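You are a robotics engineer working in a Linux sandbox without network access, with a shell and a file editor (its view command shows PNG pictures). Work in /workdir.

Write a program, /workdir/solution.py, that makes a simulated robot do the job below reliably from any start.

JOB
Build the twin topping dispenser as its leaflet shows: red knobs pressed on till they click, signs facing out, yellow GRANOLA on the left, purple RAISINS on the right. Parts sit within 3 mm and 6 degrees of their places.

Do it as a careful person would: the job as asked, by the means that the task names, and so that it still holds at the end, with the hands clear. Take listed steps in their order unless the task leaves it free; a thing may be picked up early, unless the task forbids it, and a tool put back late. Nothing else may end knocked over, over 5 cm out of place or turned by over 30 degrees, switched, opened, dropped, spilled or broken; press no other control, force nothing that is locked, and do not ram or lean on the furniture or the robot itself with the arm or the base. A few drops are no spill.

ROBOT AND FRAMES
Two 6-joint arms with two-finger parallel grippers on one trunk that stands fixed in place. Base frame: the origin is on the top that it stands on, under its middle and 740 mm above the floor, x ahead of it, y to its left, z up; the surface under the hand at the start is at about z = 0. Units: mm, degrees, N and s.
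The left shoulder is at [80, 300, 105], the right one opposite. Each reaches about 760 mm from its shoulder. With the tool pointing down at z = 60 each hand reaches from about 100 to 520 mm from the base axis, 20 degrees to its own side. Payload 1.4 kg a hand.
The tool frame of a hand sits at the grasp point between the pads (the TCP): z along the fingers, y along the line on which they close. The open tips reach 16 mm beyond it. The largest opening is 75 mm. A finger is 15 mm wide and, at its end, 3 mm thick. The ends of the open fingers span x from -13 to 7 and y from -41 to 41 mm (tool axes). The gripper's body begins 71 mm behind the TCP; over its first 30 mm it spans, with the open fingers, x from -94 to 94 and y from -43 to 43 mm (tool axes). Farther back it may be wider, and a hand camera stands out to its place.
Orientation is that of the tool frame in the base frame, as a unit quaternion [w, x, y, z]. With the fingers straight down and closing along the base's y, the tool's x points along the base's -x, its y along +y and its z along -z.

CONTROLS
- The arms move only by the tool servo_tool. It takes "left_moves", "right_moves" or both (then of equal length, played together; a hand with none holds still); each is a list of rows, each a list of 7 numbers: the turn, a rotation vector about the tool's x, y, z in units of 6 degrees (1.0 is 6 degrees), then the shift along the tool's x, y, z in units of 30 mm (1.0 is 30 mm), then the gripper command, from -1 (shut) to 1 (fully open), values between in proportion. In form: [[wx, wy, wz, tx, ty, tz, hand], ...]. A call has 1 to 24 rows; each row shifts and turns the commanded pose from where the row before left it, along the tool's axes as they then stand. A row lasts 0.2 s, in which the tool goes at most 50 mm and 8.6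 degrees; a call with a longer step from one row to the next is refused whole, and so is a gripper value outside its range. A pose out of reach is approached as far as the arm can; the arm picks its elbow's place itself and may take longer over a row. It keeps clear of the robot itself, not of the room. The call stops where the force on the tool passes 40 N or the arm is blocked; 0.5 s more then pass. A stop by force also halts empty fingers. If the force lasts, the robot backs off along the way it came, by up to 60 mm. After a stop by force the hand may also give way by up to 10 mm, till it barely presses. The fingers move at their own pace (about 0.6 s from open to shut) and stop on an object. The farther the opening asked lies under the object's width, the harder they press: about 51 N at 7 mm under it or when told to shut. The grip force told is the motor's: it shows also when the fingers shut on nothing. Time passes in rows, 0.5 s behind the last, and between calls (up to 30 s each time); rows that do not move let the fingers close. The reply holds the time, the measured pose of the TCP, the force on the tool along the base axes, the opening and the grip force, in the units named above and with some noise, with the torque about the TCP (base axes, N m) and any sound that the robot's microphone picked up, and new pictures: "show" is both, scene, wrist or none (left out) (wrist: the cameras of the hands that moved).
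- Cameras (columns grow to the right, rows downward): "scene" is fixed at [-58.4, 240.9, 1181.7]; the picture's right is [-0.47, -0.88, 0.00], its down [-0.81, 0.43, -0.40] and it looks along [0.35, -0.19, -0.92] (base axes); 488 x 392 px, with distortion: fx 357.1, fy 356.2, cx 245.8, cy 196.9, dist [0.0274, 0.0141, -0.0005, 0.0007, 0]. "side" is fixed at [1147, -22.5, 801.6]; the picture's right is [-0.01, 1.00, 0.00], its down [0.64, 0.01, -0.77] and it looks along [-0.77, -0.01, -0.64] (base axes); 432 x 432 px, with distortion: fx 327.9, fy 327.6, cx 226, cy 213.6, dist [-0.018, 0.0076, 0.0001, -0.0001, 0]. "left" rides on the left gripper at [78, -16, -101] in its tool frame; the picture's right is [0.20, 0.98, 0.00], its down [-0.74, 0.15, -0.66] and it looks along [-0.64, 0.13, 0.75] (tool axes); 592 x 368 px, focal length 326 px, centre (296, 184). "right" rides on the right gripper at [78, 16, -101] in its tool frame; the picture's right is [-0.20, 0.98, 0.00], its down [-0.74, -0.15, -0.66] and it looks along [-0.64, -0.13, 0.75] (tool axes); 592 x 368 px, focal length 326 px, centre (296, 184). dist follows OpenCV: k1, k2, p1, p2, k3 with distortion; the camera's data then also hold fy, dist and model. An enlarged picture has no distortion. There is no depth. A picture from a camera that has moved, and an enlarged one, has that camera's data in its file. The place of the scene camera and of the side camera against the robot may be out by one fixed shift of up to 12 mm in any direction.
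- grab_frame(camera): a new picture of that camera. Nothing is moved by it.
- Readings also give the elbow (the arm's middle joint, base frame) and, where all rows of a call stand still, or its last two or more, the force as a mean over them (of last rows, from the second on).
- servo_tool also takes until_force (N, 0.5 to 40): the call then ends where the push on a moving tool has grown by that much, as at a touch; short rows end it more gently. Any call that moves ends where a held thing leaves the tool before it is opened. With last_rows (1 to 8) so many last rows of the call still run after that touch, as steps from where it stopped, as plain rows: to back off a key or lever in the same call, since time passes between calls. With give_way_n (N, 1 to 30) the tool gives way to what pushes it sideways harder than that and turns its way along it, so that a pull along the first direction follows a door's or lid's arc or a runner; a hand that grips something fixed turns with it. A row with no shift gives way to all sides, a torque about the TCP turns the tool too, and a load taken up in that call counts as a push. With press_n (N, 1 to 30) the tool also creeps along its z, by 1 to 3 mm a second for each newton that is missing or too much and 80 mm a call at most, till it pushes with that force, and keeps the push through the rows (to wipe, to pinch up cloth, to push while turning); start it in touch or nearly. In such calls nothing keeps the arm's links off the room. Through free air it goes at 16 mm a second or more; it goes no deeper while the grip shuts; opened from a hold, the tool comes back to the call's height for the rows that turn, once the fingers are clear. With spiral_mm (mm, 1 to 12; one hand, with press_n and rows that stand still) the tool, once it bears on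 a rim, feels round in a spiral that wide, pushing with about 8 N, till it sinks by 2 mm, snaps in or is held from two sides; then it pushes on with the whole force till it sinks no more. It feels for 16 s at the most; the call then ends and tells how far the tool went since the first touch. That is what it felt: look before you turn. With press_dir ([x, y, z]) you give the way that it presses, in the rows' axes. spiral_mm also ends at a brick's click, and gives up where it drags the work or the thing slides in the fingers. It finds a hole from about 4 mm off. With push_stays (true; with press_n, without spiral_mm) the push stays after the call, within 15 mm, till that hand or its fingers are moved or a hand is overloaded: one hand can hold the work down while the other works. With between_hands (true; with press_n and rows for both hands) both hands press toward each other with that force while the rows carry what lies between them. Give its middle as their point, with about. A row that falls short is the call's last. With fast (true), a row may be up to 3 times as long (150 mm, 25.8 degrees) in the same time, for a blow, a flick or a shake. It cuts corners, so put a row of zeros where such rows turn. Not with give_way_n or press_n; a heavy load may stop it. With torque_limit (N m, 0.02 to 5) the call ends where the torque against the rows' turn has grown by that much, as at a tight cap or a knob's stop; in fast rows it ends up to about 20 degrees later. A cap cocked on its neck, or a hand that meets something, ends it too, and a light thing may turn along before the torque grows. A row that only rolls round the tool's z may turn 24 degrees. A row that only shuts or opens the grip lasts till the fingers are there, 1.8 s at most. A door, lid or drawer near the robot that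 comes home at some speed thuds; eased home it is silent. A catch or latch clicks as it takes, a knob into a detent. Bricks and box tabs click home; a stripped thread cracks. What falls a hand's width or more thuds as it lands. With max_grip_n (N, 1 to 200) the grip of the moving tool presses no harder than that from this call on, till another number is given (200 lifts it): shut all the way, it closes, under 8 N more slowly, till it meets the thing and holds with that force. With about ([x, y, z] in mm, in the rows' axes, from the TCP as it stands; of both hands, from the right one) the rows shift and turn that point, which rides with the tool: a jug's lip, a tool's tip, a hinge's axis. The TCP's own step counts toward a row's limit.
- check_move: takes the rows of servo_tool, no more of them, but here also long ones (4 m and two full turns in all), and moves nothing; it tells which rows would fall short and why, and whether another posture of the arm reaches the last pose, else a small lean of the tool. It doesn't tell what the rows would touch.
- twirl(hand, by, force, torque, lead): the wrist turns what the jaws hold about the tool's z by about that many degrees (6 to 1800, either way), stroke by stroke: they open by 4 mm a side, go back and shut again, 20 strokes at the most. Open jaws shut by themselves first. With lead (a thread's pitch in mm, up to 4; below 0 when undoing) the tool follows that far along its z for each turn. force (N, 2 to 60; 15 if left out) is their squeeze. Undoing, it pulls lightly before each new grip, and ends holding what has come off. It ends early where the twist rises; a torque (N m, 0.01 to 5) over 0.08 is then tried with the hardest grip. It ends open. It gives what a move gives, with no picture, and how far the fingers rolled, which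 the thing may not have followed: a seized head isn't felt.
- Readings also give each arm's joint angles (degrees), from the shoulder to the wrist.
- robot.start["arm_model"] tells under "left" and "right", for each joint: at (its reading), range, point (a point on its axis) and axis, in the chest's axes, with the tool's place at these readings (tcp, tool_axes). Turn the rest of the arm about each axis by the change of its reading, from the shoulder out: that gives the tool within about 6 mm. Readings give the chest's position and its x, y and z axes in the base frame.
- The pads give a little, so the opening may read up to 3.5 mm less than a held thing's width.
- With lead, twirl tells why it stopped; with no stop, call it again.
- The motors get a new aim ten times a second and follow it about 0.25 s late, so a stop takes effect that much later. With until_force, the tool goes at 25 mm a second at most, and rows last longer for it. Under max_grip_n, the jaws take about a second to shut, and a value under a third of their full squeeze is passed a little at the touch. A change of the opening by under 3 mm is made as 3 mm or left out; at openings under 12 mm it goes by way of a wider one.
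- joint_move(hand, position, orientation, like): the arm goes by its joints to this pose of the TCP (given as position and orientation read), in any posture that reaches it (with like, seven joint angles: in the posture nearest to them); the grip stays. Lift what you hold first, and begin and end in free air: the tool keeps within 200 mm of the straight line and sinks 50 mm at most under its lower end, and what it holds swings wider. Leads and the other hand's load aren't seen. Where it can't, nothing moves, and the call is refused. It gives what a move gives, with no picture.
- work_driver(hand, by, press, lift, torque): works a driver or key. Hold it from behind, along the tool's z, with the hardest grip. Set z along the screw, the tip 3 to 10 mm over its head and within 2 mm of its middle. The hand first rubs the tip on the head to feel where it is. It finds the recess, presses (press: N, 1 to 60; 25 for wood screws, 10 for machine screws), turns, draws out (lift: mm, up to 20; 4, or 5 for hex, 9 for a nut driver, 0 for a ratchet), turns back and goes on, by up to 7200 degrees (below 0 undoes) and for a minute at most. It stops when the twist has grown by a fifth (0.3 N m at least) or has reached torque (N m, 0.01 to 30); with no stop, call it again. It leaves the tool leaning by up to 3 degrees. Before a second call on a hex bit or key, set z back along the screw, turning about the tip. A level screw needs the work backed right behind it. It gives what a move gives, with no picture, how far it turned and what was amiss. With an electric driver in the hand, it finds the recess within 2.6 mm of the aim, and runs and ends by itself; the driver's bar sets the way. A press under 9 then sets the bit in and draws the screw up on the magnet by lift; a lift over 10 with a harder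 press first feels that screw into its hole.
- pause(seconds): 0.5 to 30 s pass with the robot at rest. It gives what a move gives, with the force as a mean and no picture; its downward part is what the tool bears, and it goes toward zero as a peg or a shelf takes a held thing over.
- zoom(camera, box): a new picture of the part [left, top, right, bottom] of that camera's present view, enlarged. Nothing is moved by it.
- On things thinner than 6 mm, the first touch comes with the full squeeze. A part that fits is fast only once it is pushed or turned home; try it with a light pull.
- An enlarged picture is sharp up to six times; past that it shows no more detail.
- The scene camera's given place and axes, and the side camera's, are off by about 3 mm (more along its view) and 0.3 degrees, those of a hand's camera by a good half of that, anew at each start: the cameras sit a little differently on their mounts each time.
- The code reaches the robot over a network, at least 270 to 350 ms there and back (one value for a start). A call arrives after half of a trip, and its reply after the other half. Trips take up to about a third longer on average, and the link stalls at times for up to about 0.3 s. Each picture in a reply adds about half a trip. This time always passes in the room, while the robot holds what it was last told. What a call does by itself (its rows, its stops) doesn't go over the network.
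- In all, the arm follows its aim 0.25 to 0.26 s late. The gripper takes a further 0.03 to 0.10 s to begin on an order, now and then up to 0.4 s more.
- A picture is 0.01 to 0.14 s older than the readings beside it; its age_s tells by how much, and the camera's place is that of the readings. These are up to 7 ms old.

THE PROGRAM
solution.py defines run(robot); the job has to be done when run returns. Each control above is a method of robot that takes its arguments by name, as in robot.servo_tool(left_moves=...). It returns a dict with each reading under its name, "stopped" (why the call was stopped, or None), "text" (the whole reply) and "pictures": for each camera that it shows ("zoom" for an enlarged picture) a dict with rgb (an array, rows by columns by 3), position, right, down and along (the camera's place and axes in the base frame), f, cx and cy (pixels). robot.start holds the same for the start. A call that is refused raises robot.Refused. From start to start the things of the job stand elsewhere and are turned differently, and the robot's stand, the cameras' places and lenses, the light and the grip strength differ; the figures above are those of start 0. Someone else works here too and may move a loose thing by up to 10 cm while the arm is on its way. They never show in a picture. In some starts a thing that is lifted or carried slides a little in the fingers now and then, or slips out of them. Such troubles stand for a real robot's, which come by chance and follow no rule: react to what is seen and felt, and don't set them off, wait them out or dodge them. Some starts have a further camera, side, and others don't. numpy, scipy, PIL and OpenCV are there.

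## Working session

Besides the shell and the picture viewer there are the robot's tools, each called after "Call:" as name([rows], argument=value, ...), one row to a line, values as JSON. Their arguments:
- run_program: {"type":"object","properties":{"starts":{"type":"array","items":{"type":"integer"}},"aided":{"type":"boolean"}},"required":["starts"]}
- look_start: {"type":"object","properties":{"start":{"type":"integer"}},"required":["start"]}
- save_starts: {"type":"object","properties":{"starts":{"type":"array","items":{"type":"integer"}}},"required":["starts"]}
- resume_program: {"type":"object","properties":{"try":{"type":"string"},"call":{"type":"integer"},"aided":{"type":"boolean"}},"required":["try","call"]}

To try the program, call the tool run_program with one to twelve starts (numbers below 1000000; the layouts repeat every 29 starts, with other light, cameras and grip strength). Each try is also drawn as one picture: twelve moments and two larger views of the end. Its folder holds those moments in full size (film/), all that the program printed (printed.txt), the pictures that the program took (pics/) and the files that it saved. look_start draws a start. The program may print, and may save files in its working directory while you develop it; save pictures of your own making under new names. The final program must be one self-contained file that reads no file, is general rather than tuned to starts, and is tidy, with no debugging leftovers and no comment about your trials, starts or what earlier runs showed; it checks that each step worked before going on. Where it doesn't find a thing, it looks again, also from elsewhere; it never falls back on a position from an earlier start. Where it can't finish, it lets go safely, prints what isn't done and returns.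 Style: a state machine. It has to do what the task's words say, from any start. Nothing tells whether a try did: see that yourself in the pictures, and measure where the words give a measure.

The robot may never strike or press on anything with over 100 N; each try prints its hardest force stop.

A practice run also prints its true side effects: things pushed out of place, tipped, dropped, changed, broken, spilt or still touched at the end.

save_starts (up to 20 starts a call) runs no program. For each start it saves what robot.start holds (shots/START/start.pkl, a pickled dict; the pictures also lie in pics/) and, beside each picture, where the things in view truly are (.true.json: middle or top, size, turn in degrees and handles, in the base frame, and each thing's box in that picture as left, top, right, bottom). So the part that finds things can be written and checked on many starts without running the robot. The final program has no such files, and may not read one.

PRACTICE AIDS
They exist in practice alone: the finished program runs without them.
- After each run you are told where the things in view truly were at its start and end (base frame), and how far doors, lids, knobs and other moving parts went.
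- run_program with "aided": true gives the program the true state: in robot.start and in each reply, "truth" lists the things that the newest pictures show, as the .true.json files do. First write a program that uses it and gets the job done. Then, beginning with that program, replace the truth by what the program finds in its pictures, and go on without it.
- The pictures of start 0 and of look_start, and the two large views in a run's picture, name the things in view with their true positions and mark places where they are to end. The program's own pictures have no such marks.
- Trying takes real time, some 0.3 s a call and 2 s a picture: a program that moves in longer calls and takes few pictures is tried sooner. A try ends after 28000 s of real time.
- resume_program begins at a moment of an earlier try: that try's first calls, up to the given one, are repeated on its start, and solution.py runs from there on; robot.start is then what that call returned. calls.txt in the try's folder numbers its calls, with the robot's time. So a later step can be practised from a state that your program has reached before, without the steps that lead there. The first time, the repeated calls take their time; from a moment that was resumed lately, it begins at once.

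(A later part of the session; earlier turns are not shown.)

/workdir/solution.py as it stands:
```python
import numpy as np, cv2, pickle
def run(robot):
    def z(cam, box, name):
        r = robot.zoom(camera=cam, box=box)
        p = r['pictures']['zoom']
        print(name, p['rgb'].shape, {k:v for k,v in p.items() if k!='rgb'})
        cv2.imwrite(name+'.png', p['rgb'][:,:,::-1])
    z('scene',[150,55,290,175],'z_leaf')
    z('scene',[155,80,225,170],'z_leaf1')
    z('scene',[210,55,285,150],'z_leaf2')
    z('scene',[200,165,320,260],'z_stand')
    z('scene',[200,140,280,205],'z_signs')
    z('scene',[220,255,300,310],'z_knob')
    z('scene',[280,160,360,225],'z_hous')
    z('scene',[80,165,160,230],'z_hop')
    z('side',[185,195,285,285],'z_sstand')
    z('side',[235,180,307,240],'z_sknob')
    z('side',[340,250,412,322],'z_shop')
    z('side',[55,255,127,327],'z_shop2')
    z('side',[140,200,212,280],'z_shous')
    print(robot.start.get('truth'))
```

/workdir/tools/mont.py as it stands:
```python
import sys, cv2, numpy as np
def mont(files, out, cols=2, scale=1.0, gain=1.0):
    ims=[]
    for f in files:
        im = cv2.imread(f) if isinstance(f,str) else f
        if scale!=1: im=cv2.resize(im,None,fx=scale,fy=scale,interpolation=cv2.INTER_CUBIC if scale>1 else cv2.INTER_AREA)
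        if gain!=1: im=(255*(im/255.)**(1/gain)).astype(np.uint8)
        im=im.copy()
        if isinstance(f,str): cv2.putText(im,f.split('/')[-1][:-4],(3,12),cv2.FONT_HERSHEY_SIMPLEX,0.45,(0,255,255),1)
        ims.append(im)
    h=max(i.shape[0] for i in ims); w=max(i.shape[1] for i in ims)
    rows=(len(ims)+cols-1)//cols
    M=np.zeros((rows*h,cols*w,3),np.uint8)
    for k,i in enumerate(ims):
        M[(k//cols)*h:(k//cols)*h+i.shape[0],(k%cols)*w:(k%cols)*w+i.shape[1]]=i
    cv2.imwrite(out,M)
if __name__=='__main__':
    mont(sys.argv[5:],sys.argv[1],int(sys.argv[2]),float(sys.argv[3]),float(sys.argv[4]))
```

View /workdir/v/a.png

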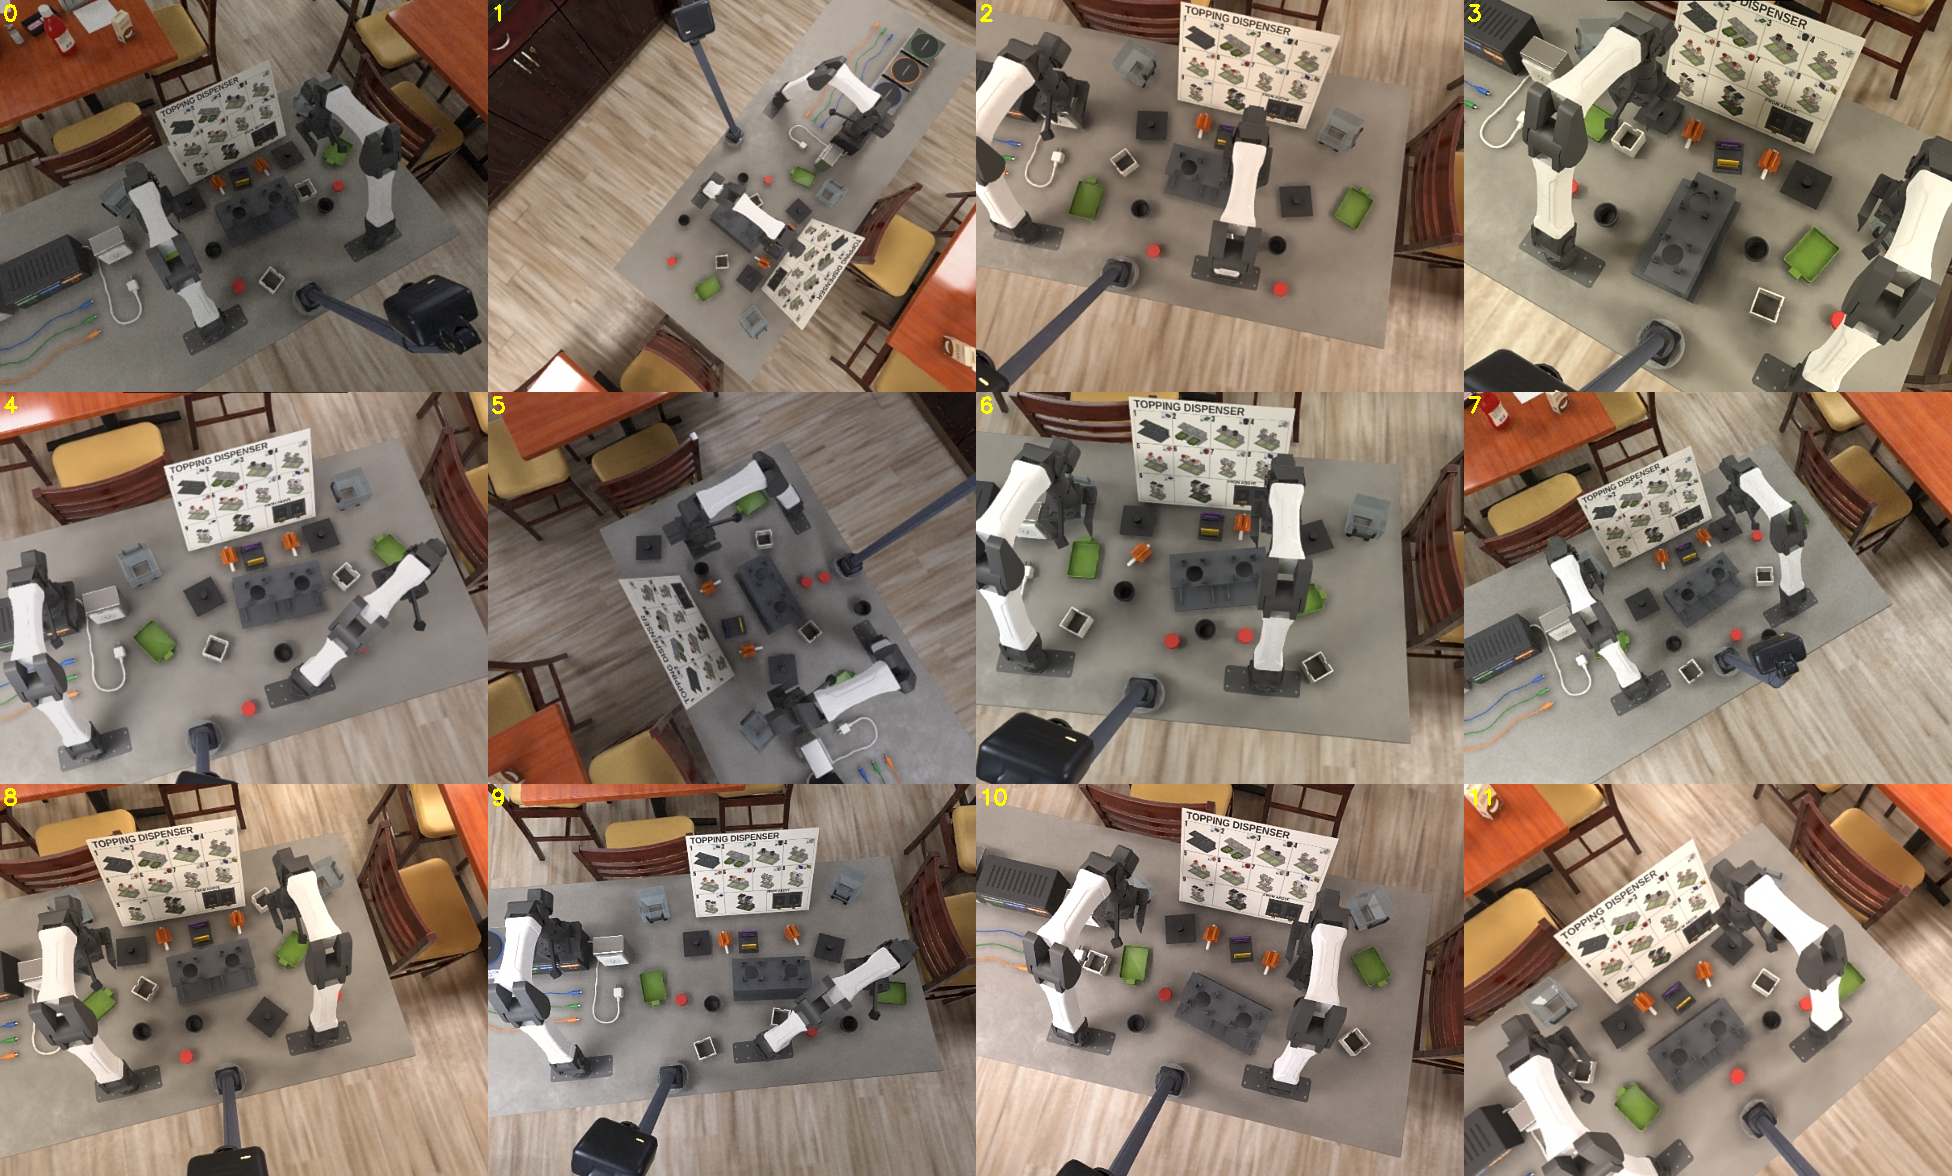

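View /workdir/v/b.png

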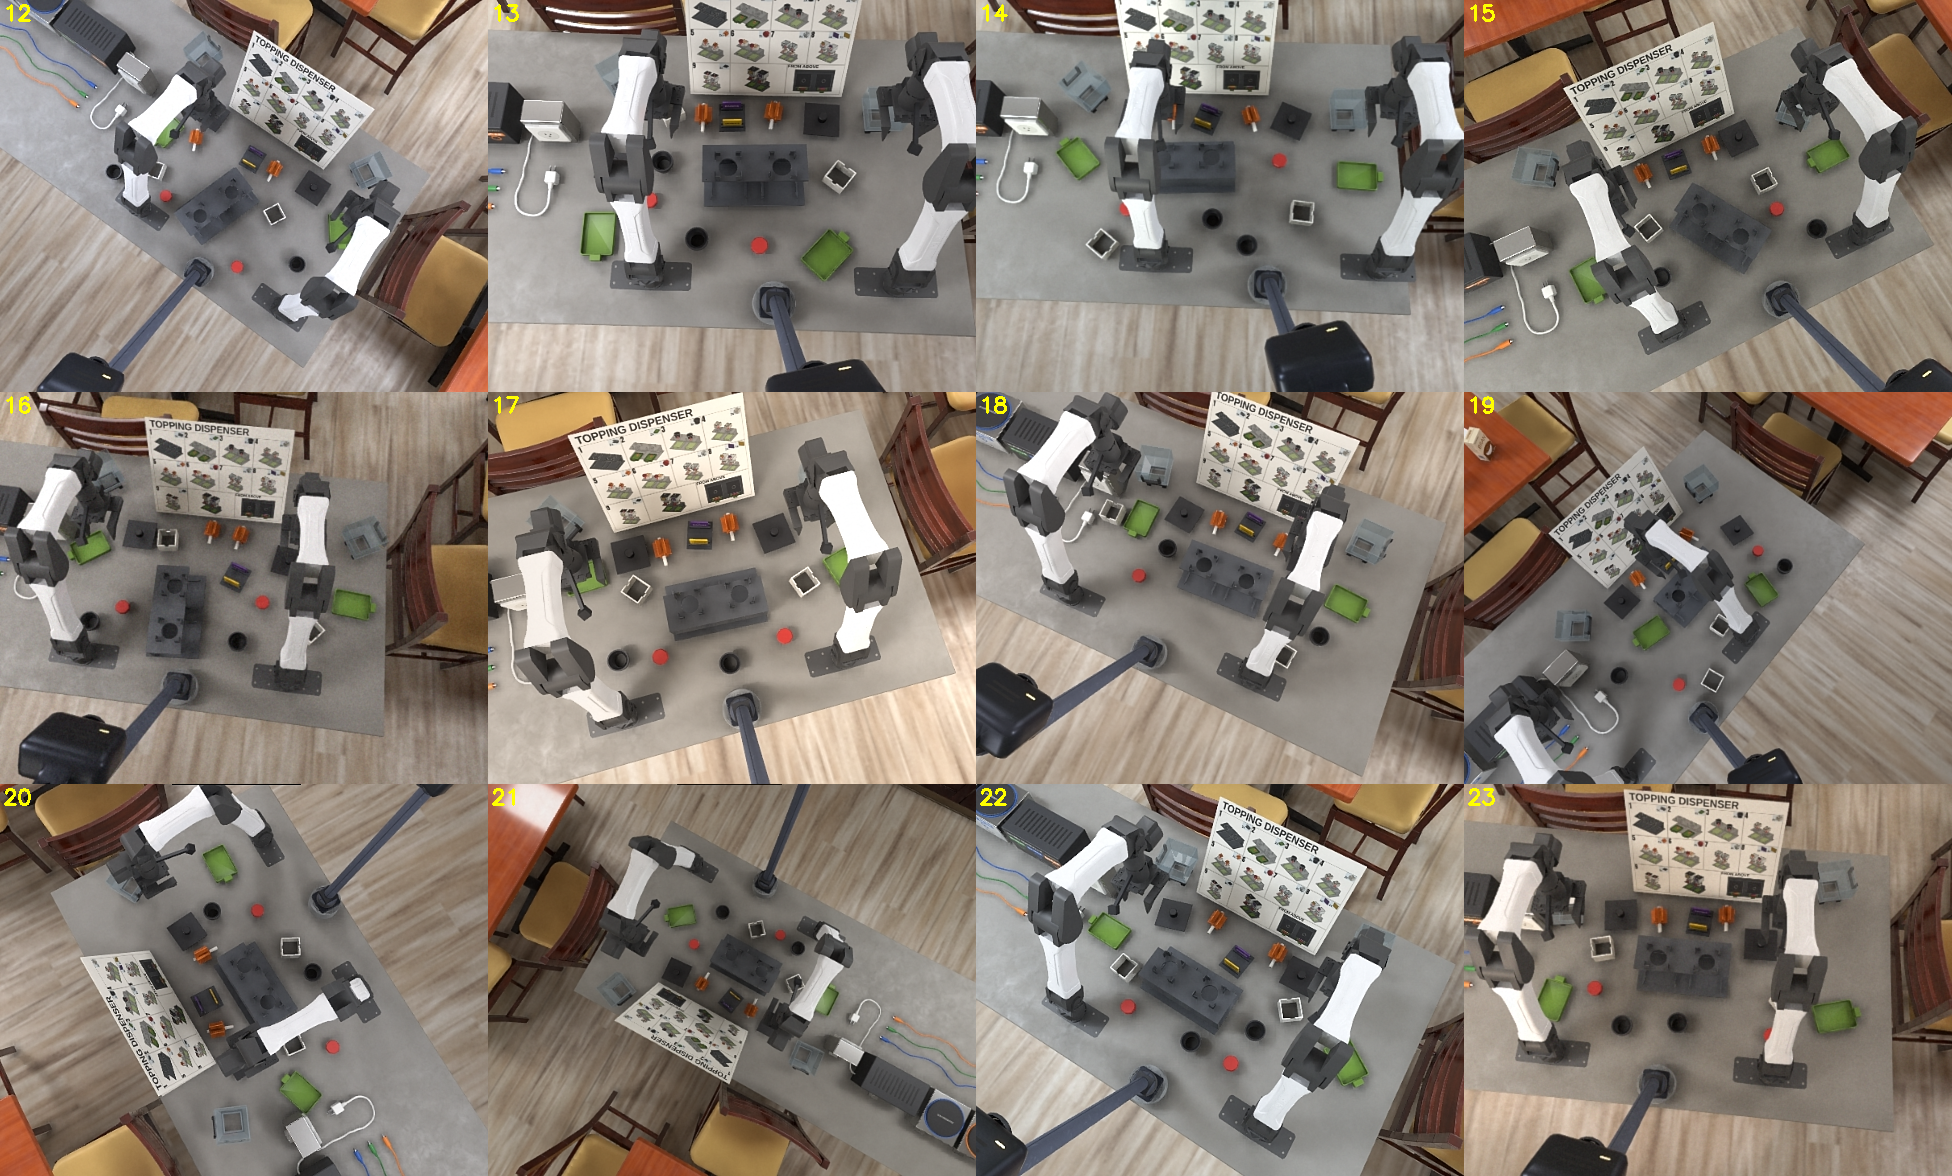

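View /workdir/v/c.png

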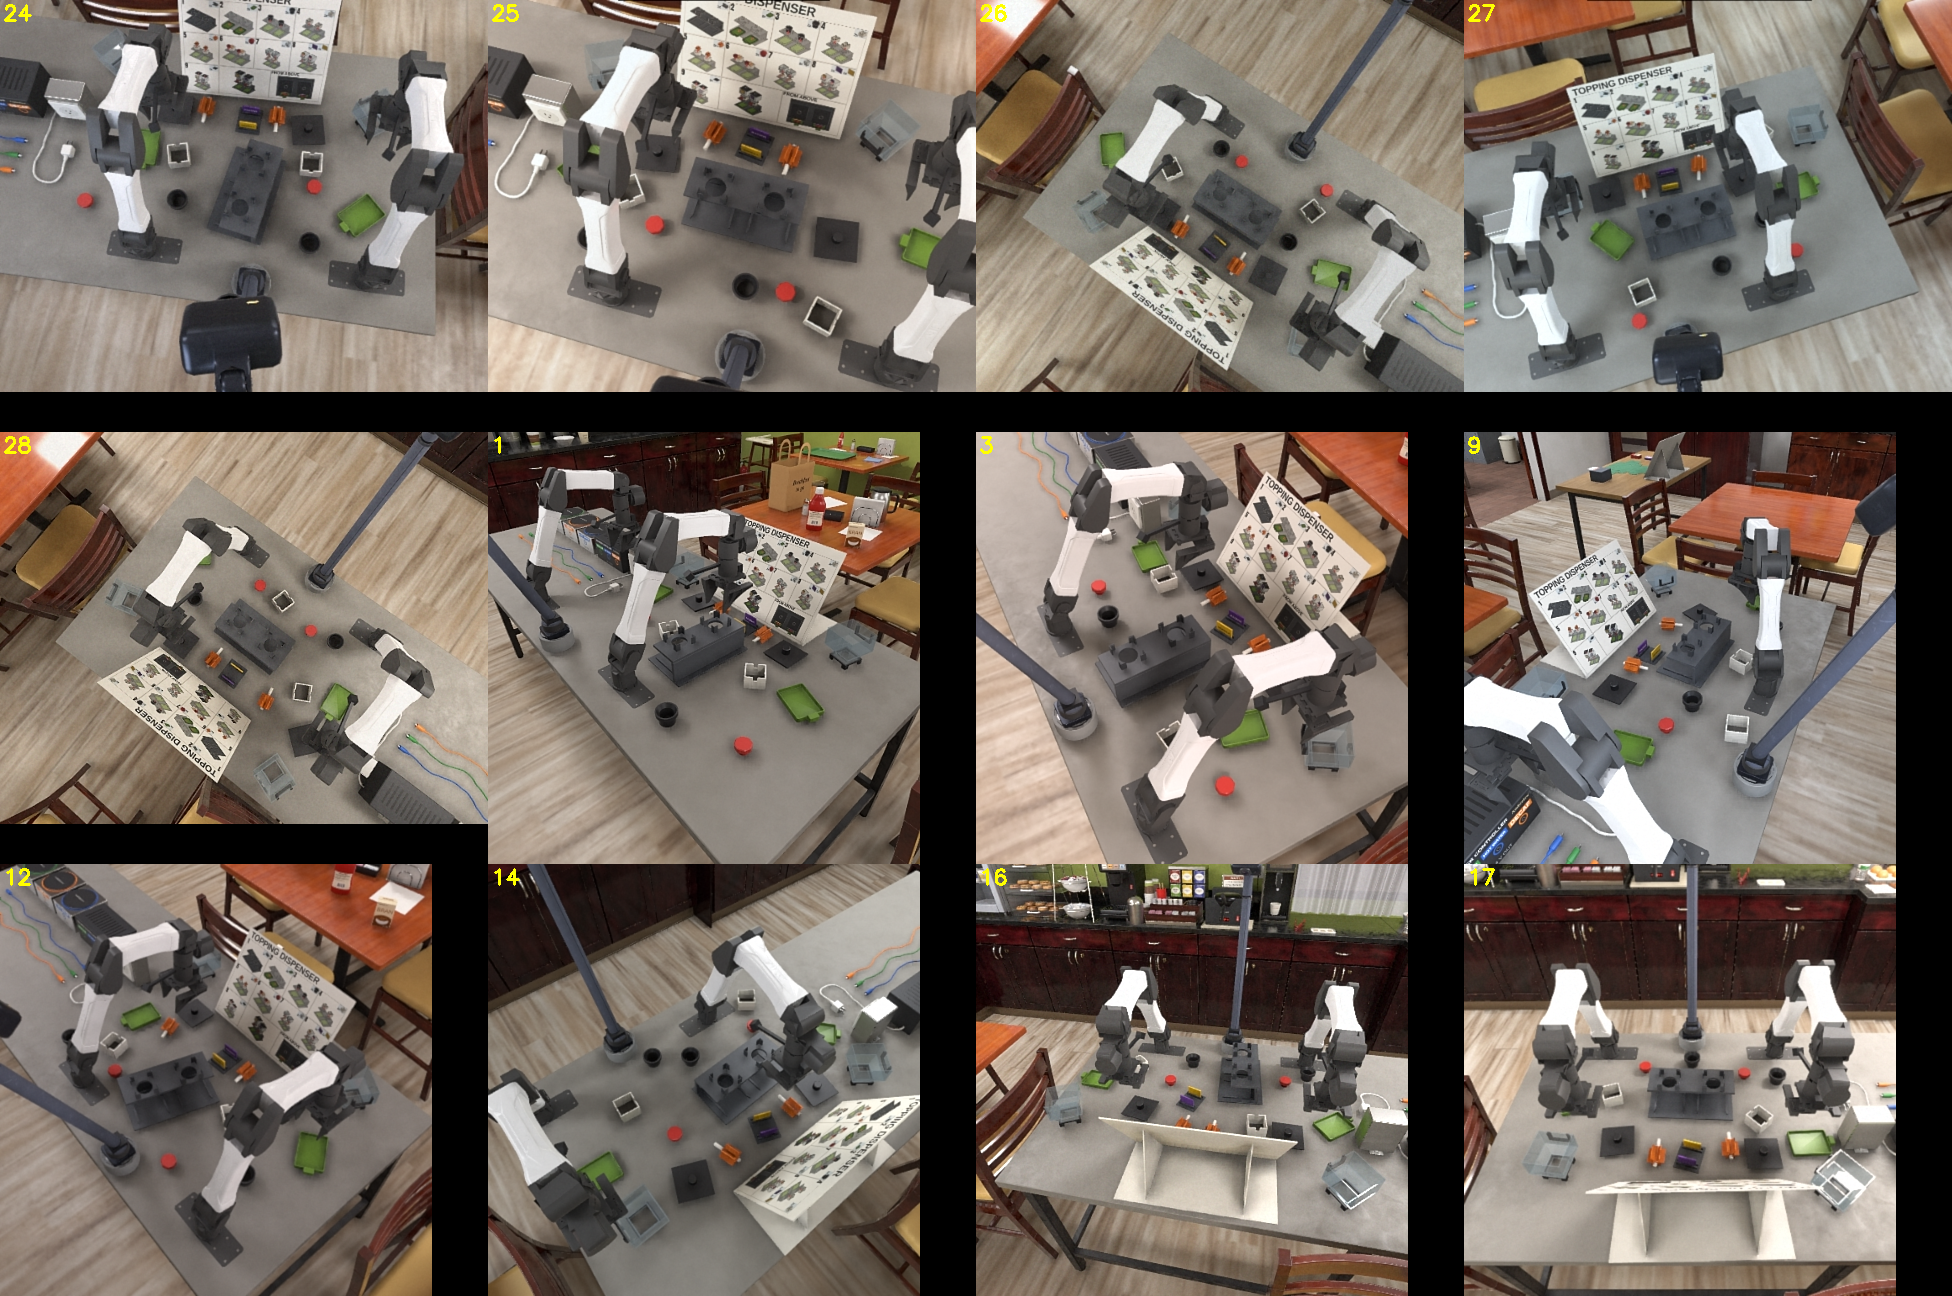

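```bash
cd /workdir
python3 - <<'EOF'
import pickle,numpy as np
from scipy.spatial.transform import Rotation as Rot
np.set_printoptions(precision=2,suppress=True,linewidth=150)
for s in [0,1,2,5,9,19]:
  st=pickle.load(open(f'shots/{s}/start.pkl','rb'))
  for h in ['left','right']:
    m=st['arm_model'][h]
    q=np.array(m['at']); P=np.array(m['point']); A=np.array(m['axis']); tcp=np.array(m['tcp']); R=np.array(m['tool_axes']).T
    # go to zero config (0,0,0,90,0,90,0)
    z=np.array([0,0,0,90,0,90,0.])
    P=P.copy();A=A.copy()
    for j in range(7):
        if j==2: continue
        r=Rot.from_rotvec(A[j]/np.linalg.norm(A[j])*np.radians(z[j]-q[j])).as_matrix()
        for k in range(j+1,7):
            P[k]=P[j]+r@(P[k]-P[j]); A[k]=r@A[k]
        tcp=P[j]+r@(tcp-P[j]); R=r@R
    if s in (0,): print(P,A,R)
    print(s,h,q,tcp,Rot.from_matrix(R).as_rotvec(degrees=True),P[3],P[4],P[5],P[6])
EOF
```

```text
[[ 60.   300.   -40.9 ]
 [ 80.   299.95   0.  ]
 [ 80.   299.95   0.  ]
 [ 79.98 299.98 264.03]
 [324.98 300.03 324.02]
 [398.99 300.01 363.54]
 [434.3  299.99 324.05]] [[ 0.  0. -1.]
 [-0.  1.  0.]
 [ 0.  0.  0.]
 [-0.  1.  0.]
 [-0.  1.  0.]
 [ 0. -0.  1.]
 [-1.  0.  0.]] [[-0.  0.  1.]
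 [ 0.  1. -0.]
 [-1. -0. -0.]]
0 left [ 0.42 25.56  0.   76.38 79.23 89.55  0.38] [565.34 299.97 280.03] [ 0.   90.01 -0.  ] [ 79.98 299.98 264.03] [324.98 300.03 324.02] [398.99 300.01 363.54] [434.3  299.99 324.05]
[[  60.   -300.    -40.9 ]
 [  80.   -299.93   -0.  ]
 [  80.   -299.93   -0.  ]
 [  79.98 -300.01  264.04]
 [ 324.97 -299.98  324.04]
 [ 399.03 -300.03  363.55]
 [ 434.31 -300.03  324.08]] [[ 0.  0.  1.]
 [ 0.  1.  0.]
 [ 0.  0.  0.]
 [ 0.  1.  0.]
 [ 0.  1. -0.]
 [-0. -0. -1.]
 [ 1.  0. -0.]] [[-0.  0.  1.]
 [-0.  1.  0.]
 [-1. -0. -0.]]
0 right [ 0.38 26.55  0.   73.53 81.46 89.73  0.51] [ 565.24 -300.03  279.99] [-0.   90.01  0.  ] [  79.98 -300.01  264.04] [ 324.97 -299.98  324.04] [ 399.03 -300.03  363.55] [ 434.31 -300.03  324.08]
1 left [ 0.45 24.83  0.   75.71 79.35 89.61  0.4 ] [565.32 300.01 279.99] [-0. 90.  0.] [ 80.04 299.92 264.02] [325.   300.   324.04] [398.97 300.01 363.5 ] [434.3  300.05 324.04]
1 right [ 0.36 26.39  0.   73.45 81.78 89.64  0.33] [ 565.35 -300.02  280.04] [ 0.   90.01  0.  ] [  79.96 -299.96  263.99] [ 325.01 -299.95  324.05] [ 399.02 -299.98  363.56] [ 434.35 -299.95  324.05]
2 left [11.96 25.57  0.   73.06 82.57 89.52 11.87] [565.29 299.98 280.06] [-0.   89.99  0.  ] [ 79.95 299.95 264.02] [324.96 300.01 324.06] [398.95 299.97 363.55] [434.28 300.03 324.06]
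2 right [ 0.41  4.61  0.   99.57 76.59 89.7   0.53] [ 565.26 -300.05  280.12] [ 0.   89.99 -0.  ] [  79.98 -299.99  264.05] [ 324.94 -300.    324.09] [ 398.92 -299.98  363.59] [ 434.25 -299.98  324.16]
5 left [ 0.38 25.7   0.   72.98 82.15 89.77  0.55] [565.32 300.04 280.16] [ 0.   89.99  0.  ] [ 80.01 299.99 264.02] [324.96 299.95 324.08] [398.99 300.01 363.55] [434.27 299.99 324.06]
5 right [ 0.41 25.72  0.   72.99 82.31 89.75  0.4 ] [ 565.28 -300.06  280.03] [ 0. 90.  0.] [  80.01 -299.96  264.06] [ 324.95 -299.95  324.05] [ 398.96 -300.03  363.57] [ 434.27 -300.    324.1 ]
9 left [ 0.38 25.99  0.   71.82 83.29 89.64  0.39] [565.34 299.97 279.87] [ 0.   90.01  0.  ] [ 80.01 300.01 264.  ] [325.05 299.97 323.96] [399.   300.02 363.38] [434.27 299.97 323.96]
9 right [-62.31  21.28   0.    81.15  76.96  90.39 -62.14] [ 565.4  -300.03  280.04] [-0.01 90.   -0.  ] [  80.03 -300.03  264.02] [ 325.04 -300.02  324.06] [ 399.07 -300.    363.49] [ 434.35 -300.03  324.01]
19 left [  0.49   4.57   0.   102.75  72.36  89.87   0.49] [565.29 300.01 279.97] [-0.   90.    0.01] [ 79.96 299.95 264.04] [325.03 300.   324.01] [399.05 300.05 363.5 ] [434.33 299.99 324.  ]
19 right [ 0.39 26.51  0.   73.86 80.82 89.65  0.44] [ 565.23 -299.97  280.01] [ 0.   90.    0.01] [  79.94 -299.94  264.04] [ 324.95 -299.95  324.02] [ 398.95 -300.01  363.56] [ 434.28 -300.05  324.09]
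```

```bash
cd /workdir
cat > tools/kin.py <<'EOF'
import numpy as np
from scipy.spatial.transform import Rotation as Rot
def pose(p, R):
    T=np.eye(4); T[:3,:3]=R; T[:3,3]=p; return T
def inv(T):
    R=T[:3,:3].T; return pose(-R@T[:3,3],R)
def rot(axis,deg):
    a=np.array(axis,float); return Rot.from_rotvec(a/np.linalg.norm(a)*np.radians(deg)).as_matrix()
X,Y,Z=np.eye(3)
def read(r,h):
    w,x,y,z=r[h+'_orientation']; return pose(r[h+'_position'],Rot.from_quat([x,y,z,w]).as_matrix())
def tool(p,yaw=0,pitch=90,roll=0):
    return pose(p,rot(Z,yaw)@rot(Y,pitch+90)@rot(Z,roll))
def rows_between(A,B,grip,step=30,turn=6):
    d=np.linalg.norm(B[:3,3]-A[:3,3]); w=Rot.from_matrix(A[:3,:3].T@B[:3,:3]).as_rotvec()
    n=max(1,int(np.ceil(max(d/step,np.degrees(np.linalg.norm(w))/turn))))
    out=[];P=A
    for k in range(1,n+1):
        Q=pose(A[:3,3]+(B[:3,3]-A[:3,3])*k/n,A[:3,:3]@Rot.from_rotvec(w*k/n).as_matrix())
        D=inv(P)@Q
        out.append(list(Rot.from_matrix(D[:3,:3]).as_rotvec(degrees=True)/6)+list(D[:3,3]/30)+[grip]);P=Q
    return [[float(v) for v in r] for r in out]
def diff(A,B):
    return np.round(B[:3,3]-A[:3,3],1),np.round(Rot.from_matrix(B[:3,:3]@A[:3,:3].T).as_rotvec(degrees=True),1)
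EOF
cat > tools/build.sh <<'EOF'
#!/bin/bash
cat "$@" > /workdir/solution.py
EOF
chmod +x tools/build.sh
cat > tools/e1.py <<'EOF'
import cv2,os,time
def run(robot):
    print(os.getcwd(),os.cpu_count())
    r=robot.start
    cmd={h:read(r,h) for h in ('left','right')}
    def z(cam, box, name):
        p = robot.zoom(camera=cam, box=box)['pictures']['zoom']
        cv2.imwrite(name+'.png', p['rgb'][:,:,::-1])
    def go(h,T,grip=1):
        rows=rows_between(cmd[h],T,grip)
        for k in range(0,len(rows),24):
            t=time.time()
            r=robot.servo_tool(**{h+'_moves':rows[k:k+24]})
        cmd[h]=T
        print('go',len(rows),round(time.time()-t,2),r['t'],r['stopped'],diff(T,read(r,h)),r[h+'_joint angles'],r[h+'_wrist_force'])
        return r
    for i in range(3):
        r=go('right',cmd['right'])
    print(r['text'])
    print(r.keys())
    go('right',tool([400,-300,170],0,70))
    go('right',cmd['right'])
    go('right',tool([380,-200,330],20,10))
    go('right',cmd['right'])
    go('right',tool([400,-30,330],5,-12))
    r=go('right',cmd['right'])
    r=robot.check_move(right_moves=[[0,0,0,0,0,20,1]])
    print(r)
    t=time.time()
    p=robot.grab_frame(camera='right')['pictures']['right']
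    print('grab',time.time()-t)
    cv2.imwrite('leaf.png',p['rgb'][:,:,::-1])
    for i in range(3):
        for j in range(2):
            t=time.time()
            z('right',[50+i*160,j*110,50+i*160+190,j*110+120],f'l{j}{i}')
            print('zoom',time.time()-t)
EOF
tools/build.sh tools/kin.py tools/e1.py
```

```text
(no output)
```

Call:
run_program(starts=[0])

```text
start 0: the program ran to its end; ended at 17 s after 17 calls; force stops 0; side effects: none; picture: runs/004_start0/film.png
truly, at the start (base frame, mm): dispenser stand middle [334.0, 2.0, 54.0], turned -93.0 degrees; catch pan middle [353.0, 309.0, 11.0], turned -80.0 degrees; black chute middle [279.0, 196.0, 19.0], turned -69.0 degrees; wheel housing middle [104.0, 75.0, 20.0], turned 23.0 degrees; paddle wheel middle [492.0, 72.0, 21.0], turned -90.0 degrees; clear hopper middle [575.0, 398.0, 53.0], turned -156.0 degrees; granola sign middle [458.0, -7.0, 22.0], turned -102.0 degrees; hopper cover middle [485.0, 195.0, 16.0], turned -90.0 degrees; catch pan middle [406.0, -384.0, 11.0], turned -153.0 degrees; black chute middle [239.0, -218.0, 19.0], turned 164.0 degrees; wheel housing middle [323.0, -189.0, 20.0], turned 87.0 degrees; paddle wheel middle [480.0, -104.0, 21.0], turned -87.0 degrees; clear hopper middle [620.0, -384.0, 53.0], turned 120.0 degrees; raisins sign middle [509.0, -19.0, 22.0], turned -102.0 degrees; hopper cover middle [485.0, -215.0, 16.0], turned -90.0 degrees; red knob middle [138.0, 177.0, 15.0], turned 55.0 degrees
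truly, at the end (base frame, mm): dispenser stand middle [334.0, 2.0, 54.0], turned -93.0 degrees; catch pan middle [353.0, 309.0, 11.0], turned -80.0 degrees; black chute middle [279.0, 196.0, 19.0], turned -69.0 degrees; wheel housing middle [104.0, 75.0, 20.0], turned 23.0 degrees; paddle wheel middle [492.0, 72.0, 21.0], turned -90.0 degrees; clear hopper middle [575.0, 398.0, 53.0], turned -156.0 degrees; granola sign middle [458.0, -7.0, 22.0], turned -102.0 degrees; hopper cover middle [485.0, 195.0, 16.0], turned -90.0 degrees; catch pan middle [406.0, -384.0, 11.0], turned -153.0 degrees; black chute middle [239.0, -218.0, 19.0], turned 164.0 degrees; wheel housing middle [323.0, -189.0, 20.0], turned 87.0 degrees; paddle wheel middle [480.0, -104.0, 21.0], turned -87.0 degrees; clear hopper middle [620.0, -384.0, 53.0], turned 120.0 degrees; raisins sign middle [509.0, -19.0, 22.0], turned -102.0 degrees; hopper cover middle [485.0, -215.0, 16.0], turned -90.0 degrees; red knob middle [138.0, 177.0, 15.0], turned 55.0 degrees
0.06, -0.06]
left_wrist_torque: [0.04, -0.04, 0.02]
left_finger_gap: 75.0
left_grip_force: 0.0
left_joint angles: [0.4, 25.6, 0.0, 76.4, 79.2, 89.5, 0.4]
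left_elbow: [193.9, 299.1, 343.1]
right_position: [399.3, -296.4, 118.2]
right_orientation: [-0.013, 0.001, 1.0, 0.003]
right_wrist_force: [-0.1, -0.3, -0.2]
right_mean force: [0.15, 0.0, -0.32]
right_wrist_torque: [0.01, -0.02, -0.02]
right_finger_gap: 75.0
right_grip_force: 0.0
right_joint angles: [0.4, 26.6, 0.0, 73.5, 81.4, 89.7, 0.5]
right_elbow: [198.1, -299.0, 341.0]
right joints allow a turn about the tool's z of: [120.0, -120.0]
chest position: [-0.0, -0.2, 105.1]
chest axes: [[1.0, 0.0, 0.0], [0.0, 1.0, 0.0], [0.0, 0.0, 1.0]]
dict_keys(['stopped', 'text', 't', 'left_position', 'left_orientation', 'left_wrist_force', 'left_mean force', 'left_wrist_torque', 'left_finger_gap', 'left_grip_force', 'left_joint angles', 'left_elbow', 'right_position', 'right_orientation', 'right_wrist_force', 'right_mean force', 'right_wrist_torque', 'right_finger_gap', 'right_grip_force', 'right_joint angles', 'right_elbow', "right joints allow a turn about the tool's z of", 'chest position', 'chest axes', 'pictures'])
go 4 0.97 4.6 None (array([-0.3,  2.6, -1.5]), array([-0. ,  0.7,  0.2])) [0.4, 7.1, 0.0, 86.9, 66.5, 90.1, 0.2] [4.8, -0.2, 2.2]
go 1 0.63 5.7 None (array([-0.1,  1.9, -1.9]), array([-0. ,  0.7,  0.1])) [0.3, 7.2, 0.0, 86.9, 66.6, 90.0, 0.2] [1.5, 0.5, 0.2]
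go 11 2.13 8.9 None (array([-0.1,  0. ,  0.3]), array([-0. ,  0.5,  0. ])) [15.0, -34.0, 0.0, 116.1, 18.3, 85.1, -0.8] [0.9, 0.4, 1.4]
go 1 0.65 9.9 None (array([-0.5,  0.5, -0.1]), array([-0.1,  0.4,  0.1])) [15.2, -34.0, 0.0, 116.2, 18.3, 85.2, -0.8] [0.3, 0.1, 0.4]
go 6 1.21 11.9 None (array([ 0.3, -1.4, -0.9]), array([-0.2,  0. ,  0.2])) [56.2, -7.0, 0.0, 122.8, -44.3, 139.5, -14.5] [-2.0, -3.4, -1.8]
go 1 0.79 13.0 None (array([ 0.8, -1. ,  0.2]), array([-0.1,  0. ,  0.1])) [56.2, -7.0, 0.0, 122.6, -44.2, 139.5, -14.5] [0.6, -0.9, 0.5]
{'stopped': None, 'text': 'right hand would fall short: row 1 (row 1: the arm is stretched; short by 312.0 mm and 0.0 degrees; no clear posture reaches the last pose from here)', 'right hand would fall short': 'row 1 (row 1: the arm is stretched; short by 312.0 mm and 0.0 degrees; no clear posture reaches the last pose from here)', 'pictures': {}}
grab 0.6096827983856201
zoom 0.6715466976165771
zoom 0.5510404109954834
zoom 0.5654928684234619
zoom 0.5435144901275635
zoom 0.5221023559570312
zoom 0.5442945957183838
```

```bash
cd /workdir; R=runs/004_start0; head -12 $R/printed.txt; python3 tools/mont.py v/a.png 3 1 1.2 $R/l0?.png $R/l1?.png $R/leaf.png $R/film/11*.png
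```

```text
/workdir/runs/004_start0 2
go 1 0.55 0.9 None (array([ 0.1,  0.2, -0.1]), array([0., 0., 0.])) [0.4, 26.6, 0.0, 73.5, 81.4, 89.7, 0.5] [-0.2, -0.8, -0.8]
go 1 0.57 1.9 None (array([ 0.1,  0.2, -0.1]), array([0., 0., 0.])) [0.4, 26.6, 0.0, 73.5, 81.4, 89.7, 0.5] [0.0, -0.2, 0.1]
go 1 0.65 3.0 None (array([ 0.1,  0.2, -0.1]), array([0., 0., 0.])) [0.4, 26.6, 0.0, 73.5, 81.4, 89.7, 0.5] [-0.1, -0.3, -0.2]
t: 3.0
left_position: [397.1, 295.9, 111.8]
left_orientation: [-0.01, 0.001, 1.0, -0.004]
left_wrist_force: [0.0, -0.3, -0.5]
left_mean force: [0.06, 0.06, -0.06]
left_wrist_torque: [0.04, -0.04, 0.02]
left_finger_gap: 75.0
left_grip_force: 0.0
```

View /workdir/v/a.png

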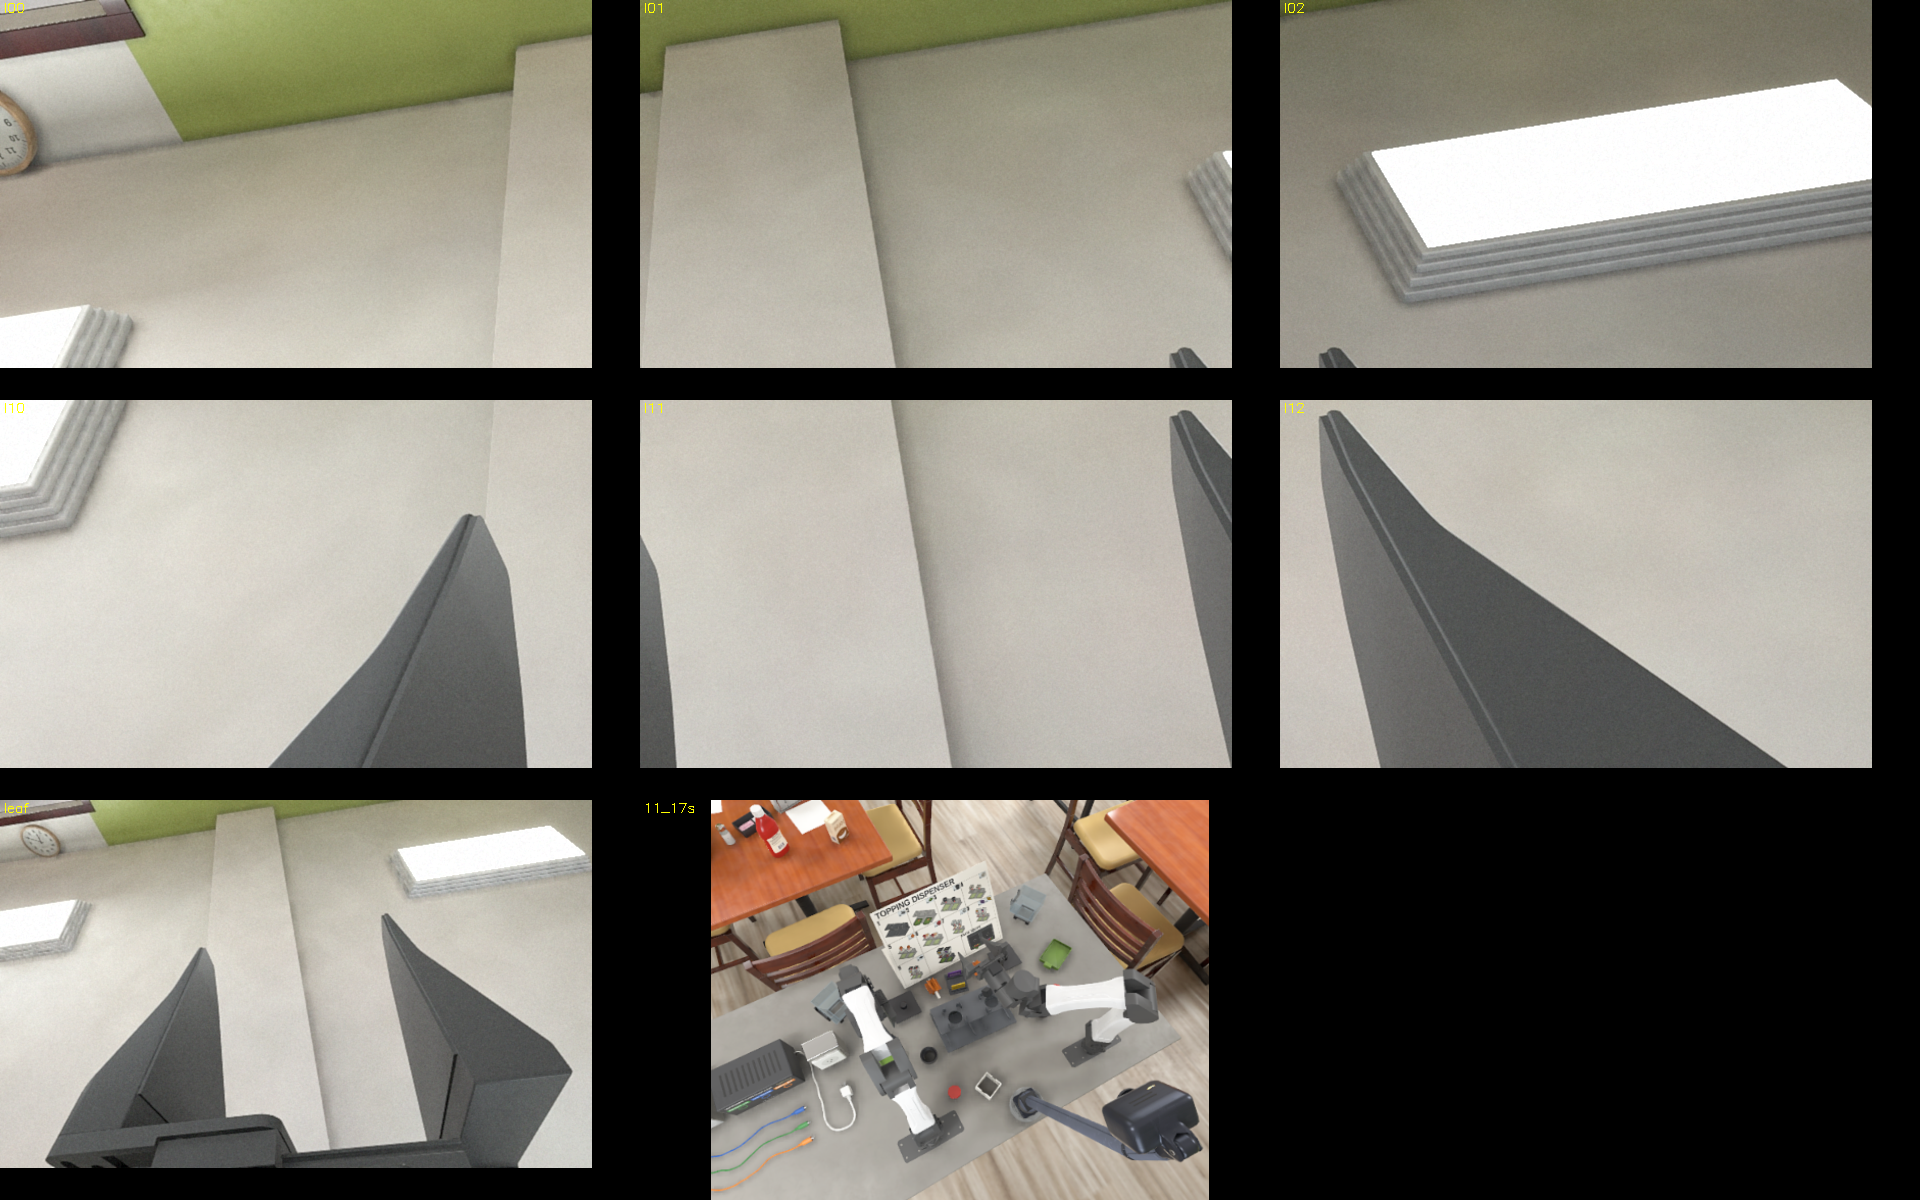

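```bash
cd /workdir; cat >> tools/kin.py <<'EOF'
SIDE={'left':1,'right':-1}
LO=np.array([-148,-88,2,-88,-88,-118.]);HI=np.array([148,118,175,88,88,118.])
def q_of(r,h):
    a=r[h+'_joint angles'];s=SIDE[h]
    return np.array([-s*a[0],a[1],a[3],a[4],s*(a[5]-90),-s*a[6]])
def Rz(a):
    c,s=np.cos(a),np.sin(a);return np.array([[c,-s,0],[s,c,0],[0,0,1]])
def Ry(a):
    c,s=np.cos(a),np.sin(a);return np.array([[c,0,s],[0,1,0],[-s,0,c]])
def Rx(a):
    c,s=np.cos(a),np.sin(a);return np.array([[1,0,0],[0,c,-s],[0,s,c]])
def frames(h,q):
    a=np.radians(q)
    F1=pose([60,300*SIDE[h],105],Rz(a[0]))
    F2=F1@pose([20,0,0],Ry(a[1]))
    F3=F2@pose([0,0,264],Ry(a[2]-np.pi/2))
    F4=F3@pose([245,0,60],Ry(a[3]))
    F5=F4@pose([74,0,0],Rz(a[4]))
    F6=F5@pose([0,0,0],Rx(a[5]))
    return [F1,F2,F3,F4,F5,F6,F6@pose([166.3,0,-44],Ry(np.pi/2))]
def fk(h,q): return frames(h,q)[-1]
def ik(h,T):
    R=T[:3,:3];W=T[:3,3]-166.3*R[:,2]-44*R[:,0]-np.array([60,300*SIDE[h],105])
    a1=np.arctan2(W[1],W[0]);L=Rz(-a1)@R@Ry(-np.pi/2)
    a5=np.arcsin(np.clip(L[1,0],-1,1));p=np.arctan2(-L[2,0],L[0,0])
    M=Rz(-a5)@Ry(-p)@L;a6=np.arctan2(M[2,1],M[1,1])
    u=np.hypot(W[0],W[1])-20-74*np.cos(p);v=W[2]+74*np.sin(p)
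    l2=np.hypot(245,60);d=np.hypot(u,v)
    c=(264**2+d*d-l2*l2)/(2*264*d)
    if abs(c)>1: return None
    a2=np.arctan2(u,v)-np.arccos(c)
    f=np.arctan2(-(v-264*np.cos(a2)),u-264*np.sin(a2))+np.arctan2(60,245)
    q=np.degrees([a1,a2,f-a2+np.pi/2,p-f,a5,a6]);q[3]=(q[3]+180)%360-180
    return q
def margin(q): return -1 if q is None else min((q-LO).min(),(HI-q).min())
def cam_in_tool(h):
    s=SIDE[h]
    al=np.array([-0.64,0.13*s,0.755]);al/=np.linalg.norm(al)
    ri=np.cross(al,[0,0,1.]);ri/=np.linalg.norm(ri)
    return pose([78,-16*s,-101],np.column_stack([ri,np.cross(al,ri),al]))
EOF
cat > tools/ex.py <<'EOF'
import cv2,os,time,pickle
class Ex:
    def __init__(s,robot):
        s.robot=robot;s.r=robot.start;s.cmd={h:read(s.r,h) for h in SIDE};s.grip={h:1 for h in SIDE};s.shots={}
    def send(s,h,Ts,**kw):
        rows=[]
        for T in Ts:
            rows+=rows_between(s.cmd[h],T,s.grip[h],40,8);s.cmd[h]=T
        for k in range(0,len(rows),24):
            s.r=s.robot.servo_tool(**{h+'_moves':rows[k:k+24]},**kw)
            if s.r['stopped']: print('STOP',s.r['stopped'])
        return s.r
    def goq(s,h,q):
        q0=ik(h,s.cmd[h]);n=int(np.abs(q-q0).max()/4)+1
        return s.send(h,[fk(h,q0+(q-q0)*k/n) for k in range(1,n+1)]+[fk(h,q)])
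    def high(s,h,q1=None):
        q=ik(h,s.cmd[h])
        if s.cmd[h][2,3]<280:
            T=s.cmd[h].copy()
            for k in range(8):
                U=T.copy();U[2,3]+=10
                if margin(ik(h,U))>1: T=U
            s.send(h,[T])
        q=np.array([q[0],-10,85,60,0,0.]);s.goq(h,q)
        if q1 is not None: q[0]=q1;s.goq(h,q)
    def look(s,h,tgt,dist,az,el,zmin=130):
        al=-np.array([np.cos(np.radians(el))*np.cos(np.radians(az)),np.cos(np.radians(el))*np.sin(np.radians(az)),np.sin(np.radians(el))])
        ri=np.cross(al,Z);ri/=np.linalg.norm(ri);B=np.column_stack([ri,np.cross(al,ri),al])
        best=None
        for roll in range(0,360,10):
          for off in ([0,-20],[25,-15],[-25,-15]):
            C=pose(np.array(tgt)-al*dist,B@rot(Z,roll)@rot(X,off[1])@rot(Y,off[0]))
            T=C@inv(cam_in_tool(h));q=ik(h,T)
            m=margin(q)
            if m>3 and T[2,3]>zmin and frames(h,q)[4][2,3]>zmin+60 and not(T[0,3]>470 and abs(T[1,3])<260 and T[2,3]<300):
                sc=min(m,25)-abs(q[5])/20
                if best is None or sc>best[0]: best=(sc,q)
        if best is None: print('no view',h,tgt,az,el);return False
        s.high(h,best[1][0]);s.goq(h,best[1]);return True
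    def shot(s,cam,name,tgt=None,rad=50):
        if tgt is None: p=s.robot.grab_frame(camera=cam)['pictures'][cam]
        else:
            if cam in SIDE:
                C=read(s.r,cam)@cam_in_tool(cam);f,cx,cy,W,H=326.5,296,184,592,368
            else:
                p=s.robot.start['pictures'][cam];C=pose(p['position'],np.column_stack([p['right'],p['down'],p['along']]));f,cx,cy=p['f'],p['cx'],p['cy'];H,W=p['rgb'].shape[:2]
            c=(inv(C)@np.append(tgt,1))[:3];u=cx+f*c[0]/c[2];v=cy+f*c[1]/c[2];b=f*rad/c[2];a=b*W/H
            box=[int(max(0,u-a)),int(max(0,v-b)),int(min(W,u+a)),int(min(H,v+b))]
            p=s.robot.zoom(camera=cam,box=box)['pictures']['zoom']
        cv2.imwrite(name+'.png',p['rgb'][:,:,::-1]);s.shots[name]=dict(p,cam=cam,r={k:v for k,v in s.r.items() if k!='pictures'})
        pickle.dump(s.shots,open('shots.pkl','wb'))
        return p
EOF
cat > tools/e2.py <<'EOF'
def run(robot):
    e=Ex(robot)
    for h in SIDE:
        print(diff(fk(h,q_of(e.r,h)),read(e.r,h)),ik(h,read(e.r,h)),q_of(e.r,h))
        p=e.r['pictures'][h]
        print(np.round(inv(read(e.r,h))@pose(p['position'],np.column_stack([p['right'],p['down'],p['along']])),3),cam_in_tool(h))
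    e.high('left',20)
    if e.look('right',[600,0,130],400,190,35):
        e.shot('right','leaf')
        for i,y in enumerate([135,45,-45,-135]):
            for j,(x,z) in enumerate([(615,180),(590,115),(565,45)]):
                e.shot('right',f'L{j}{i}',[x,y,z],55)
EOF
tools/build.sh tools/kin.py tools/ex.py tools/e2.py
```

```text
(no output)
```

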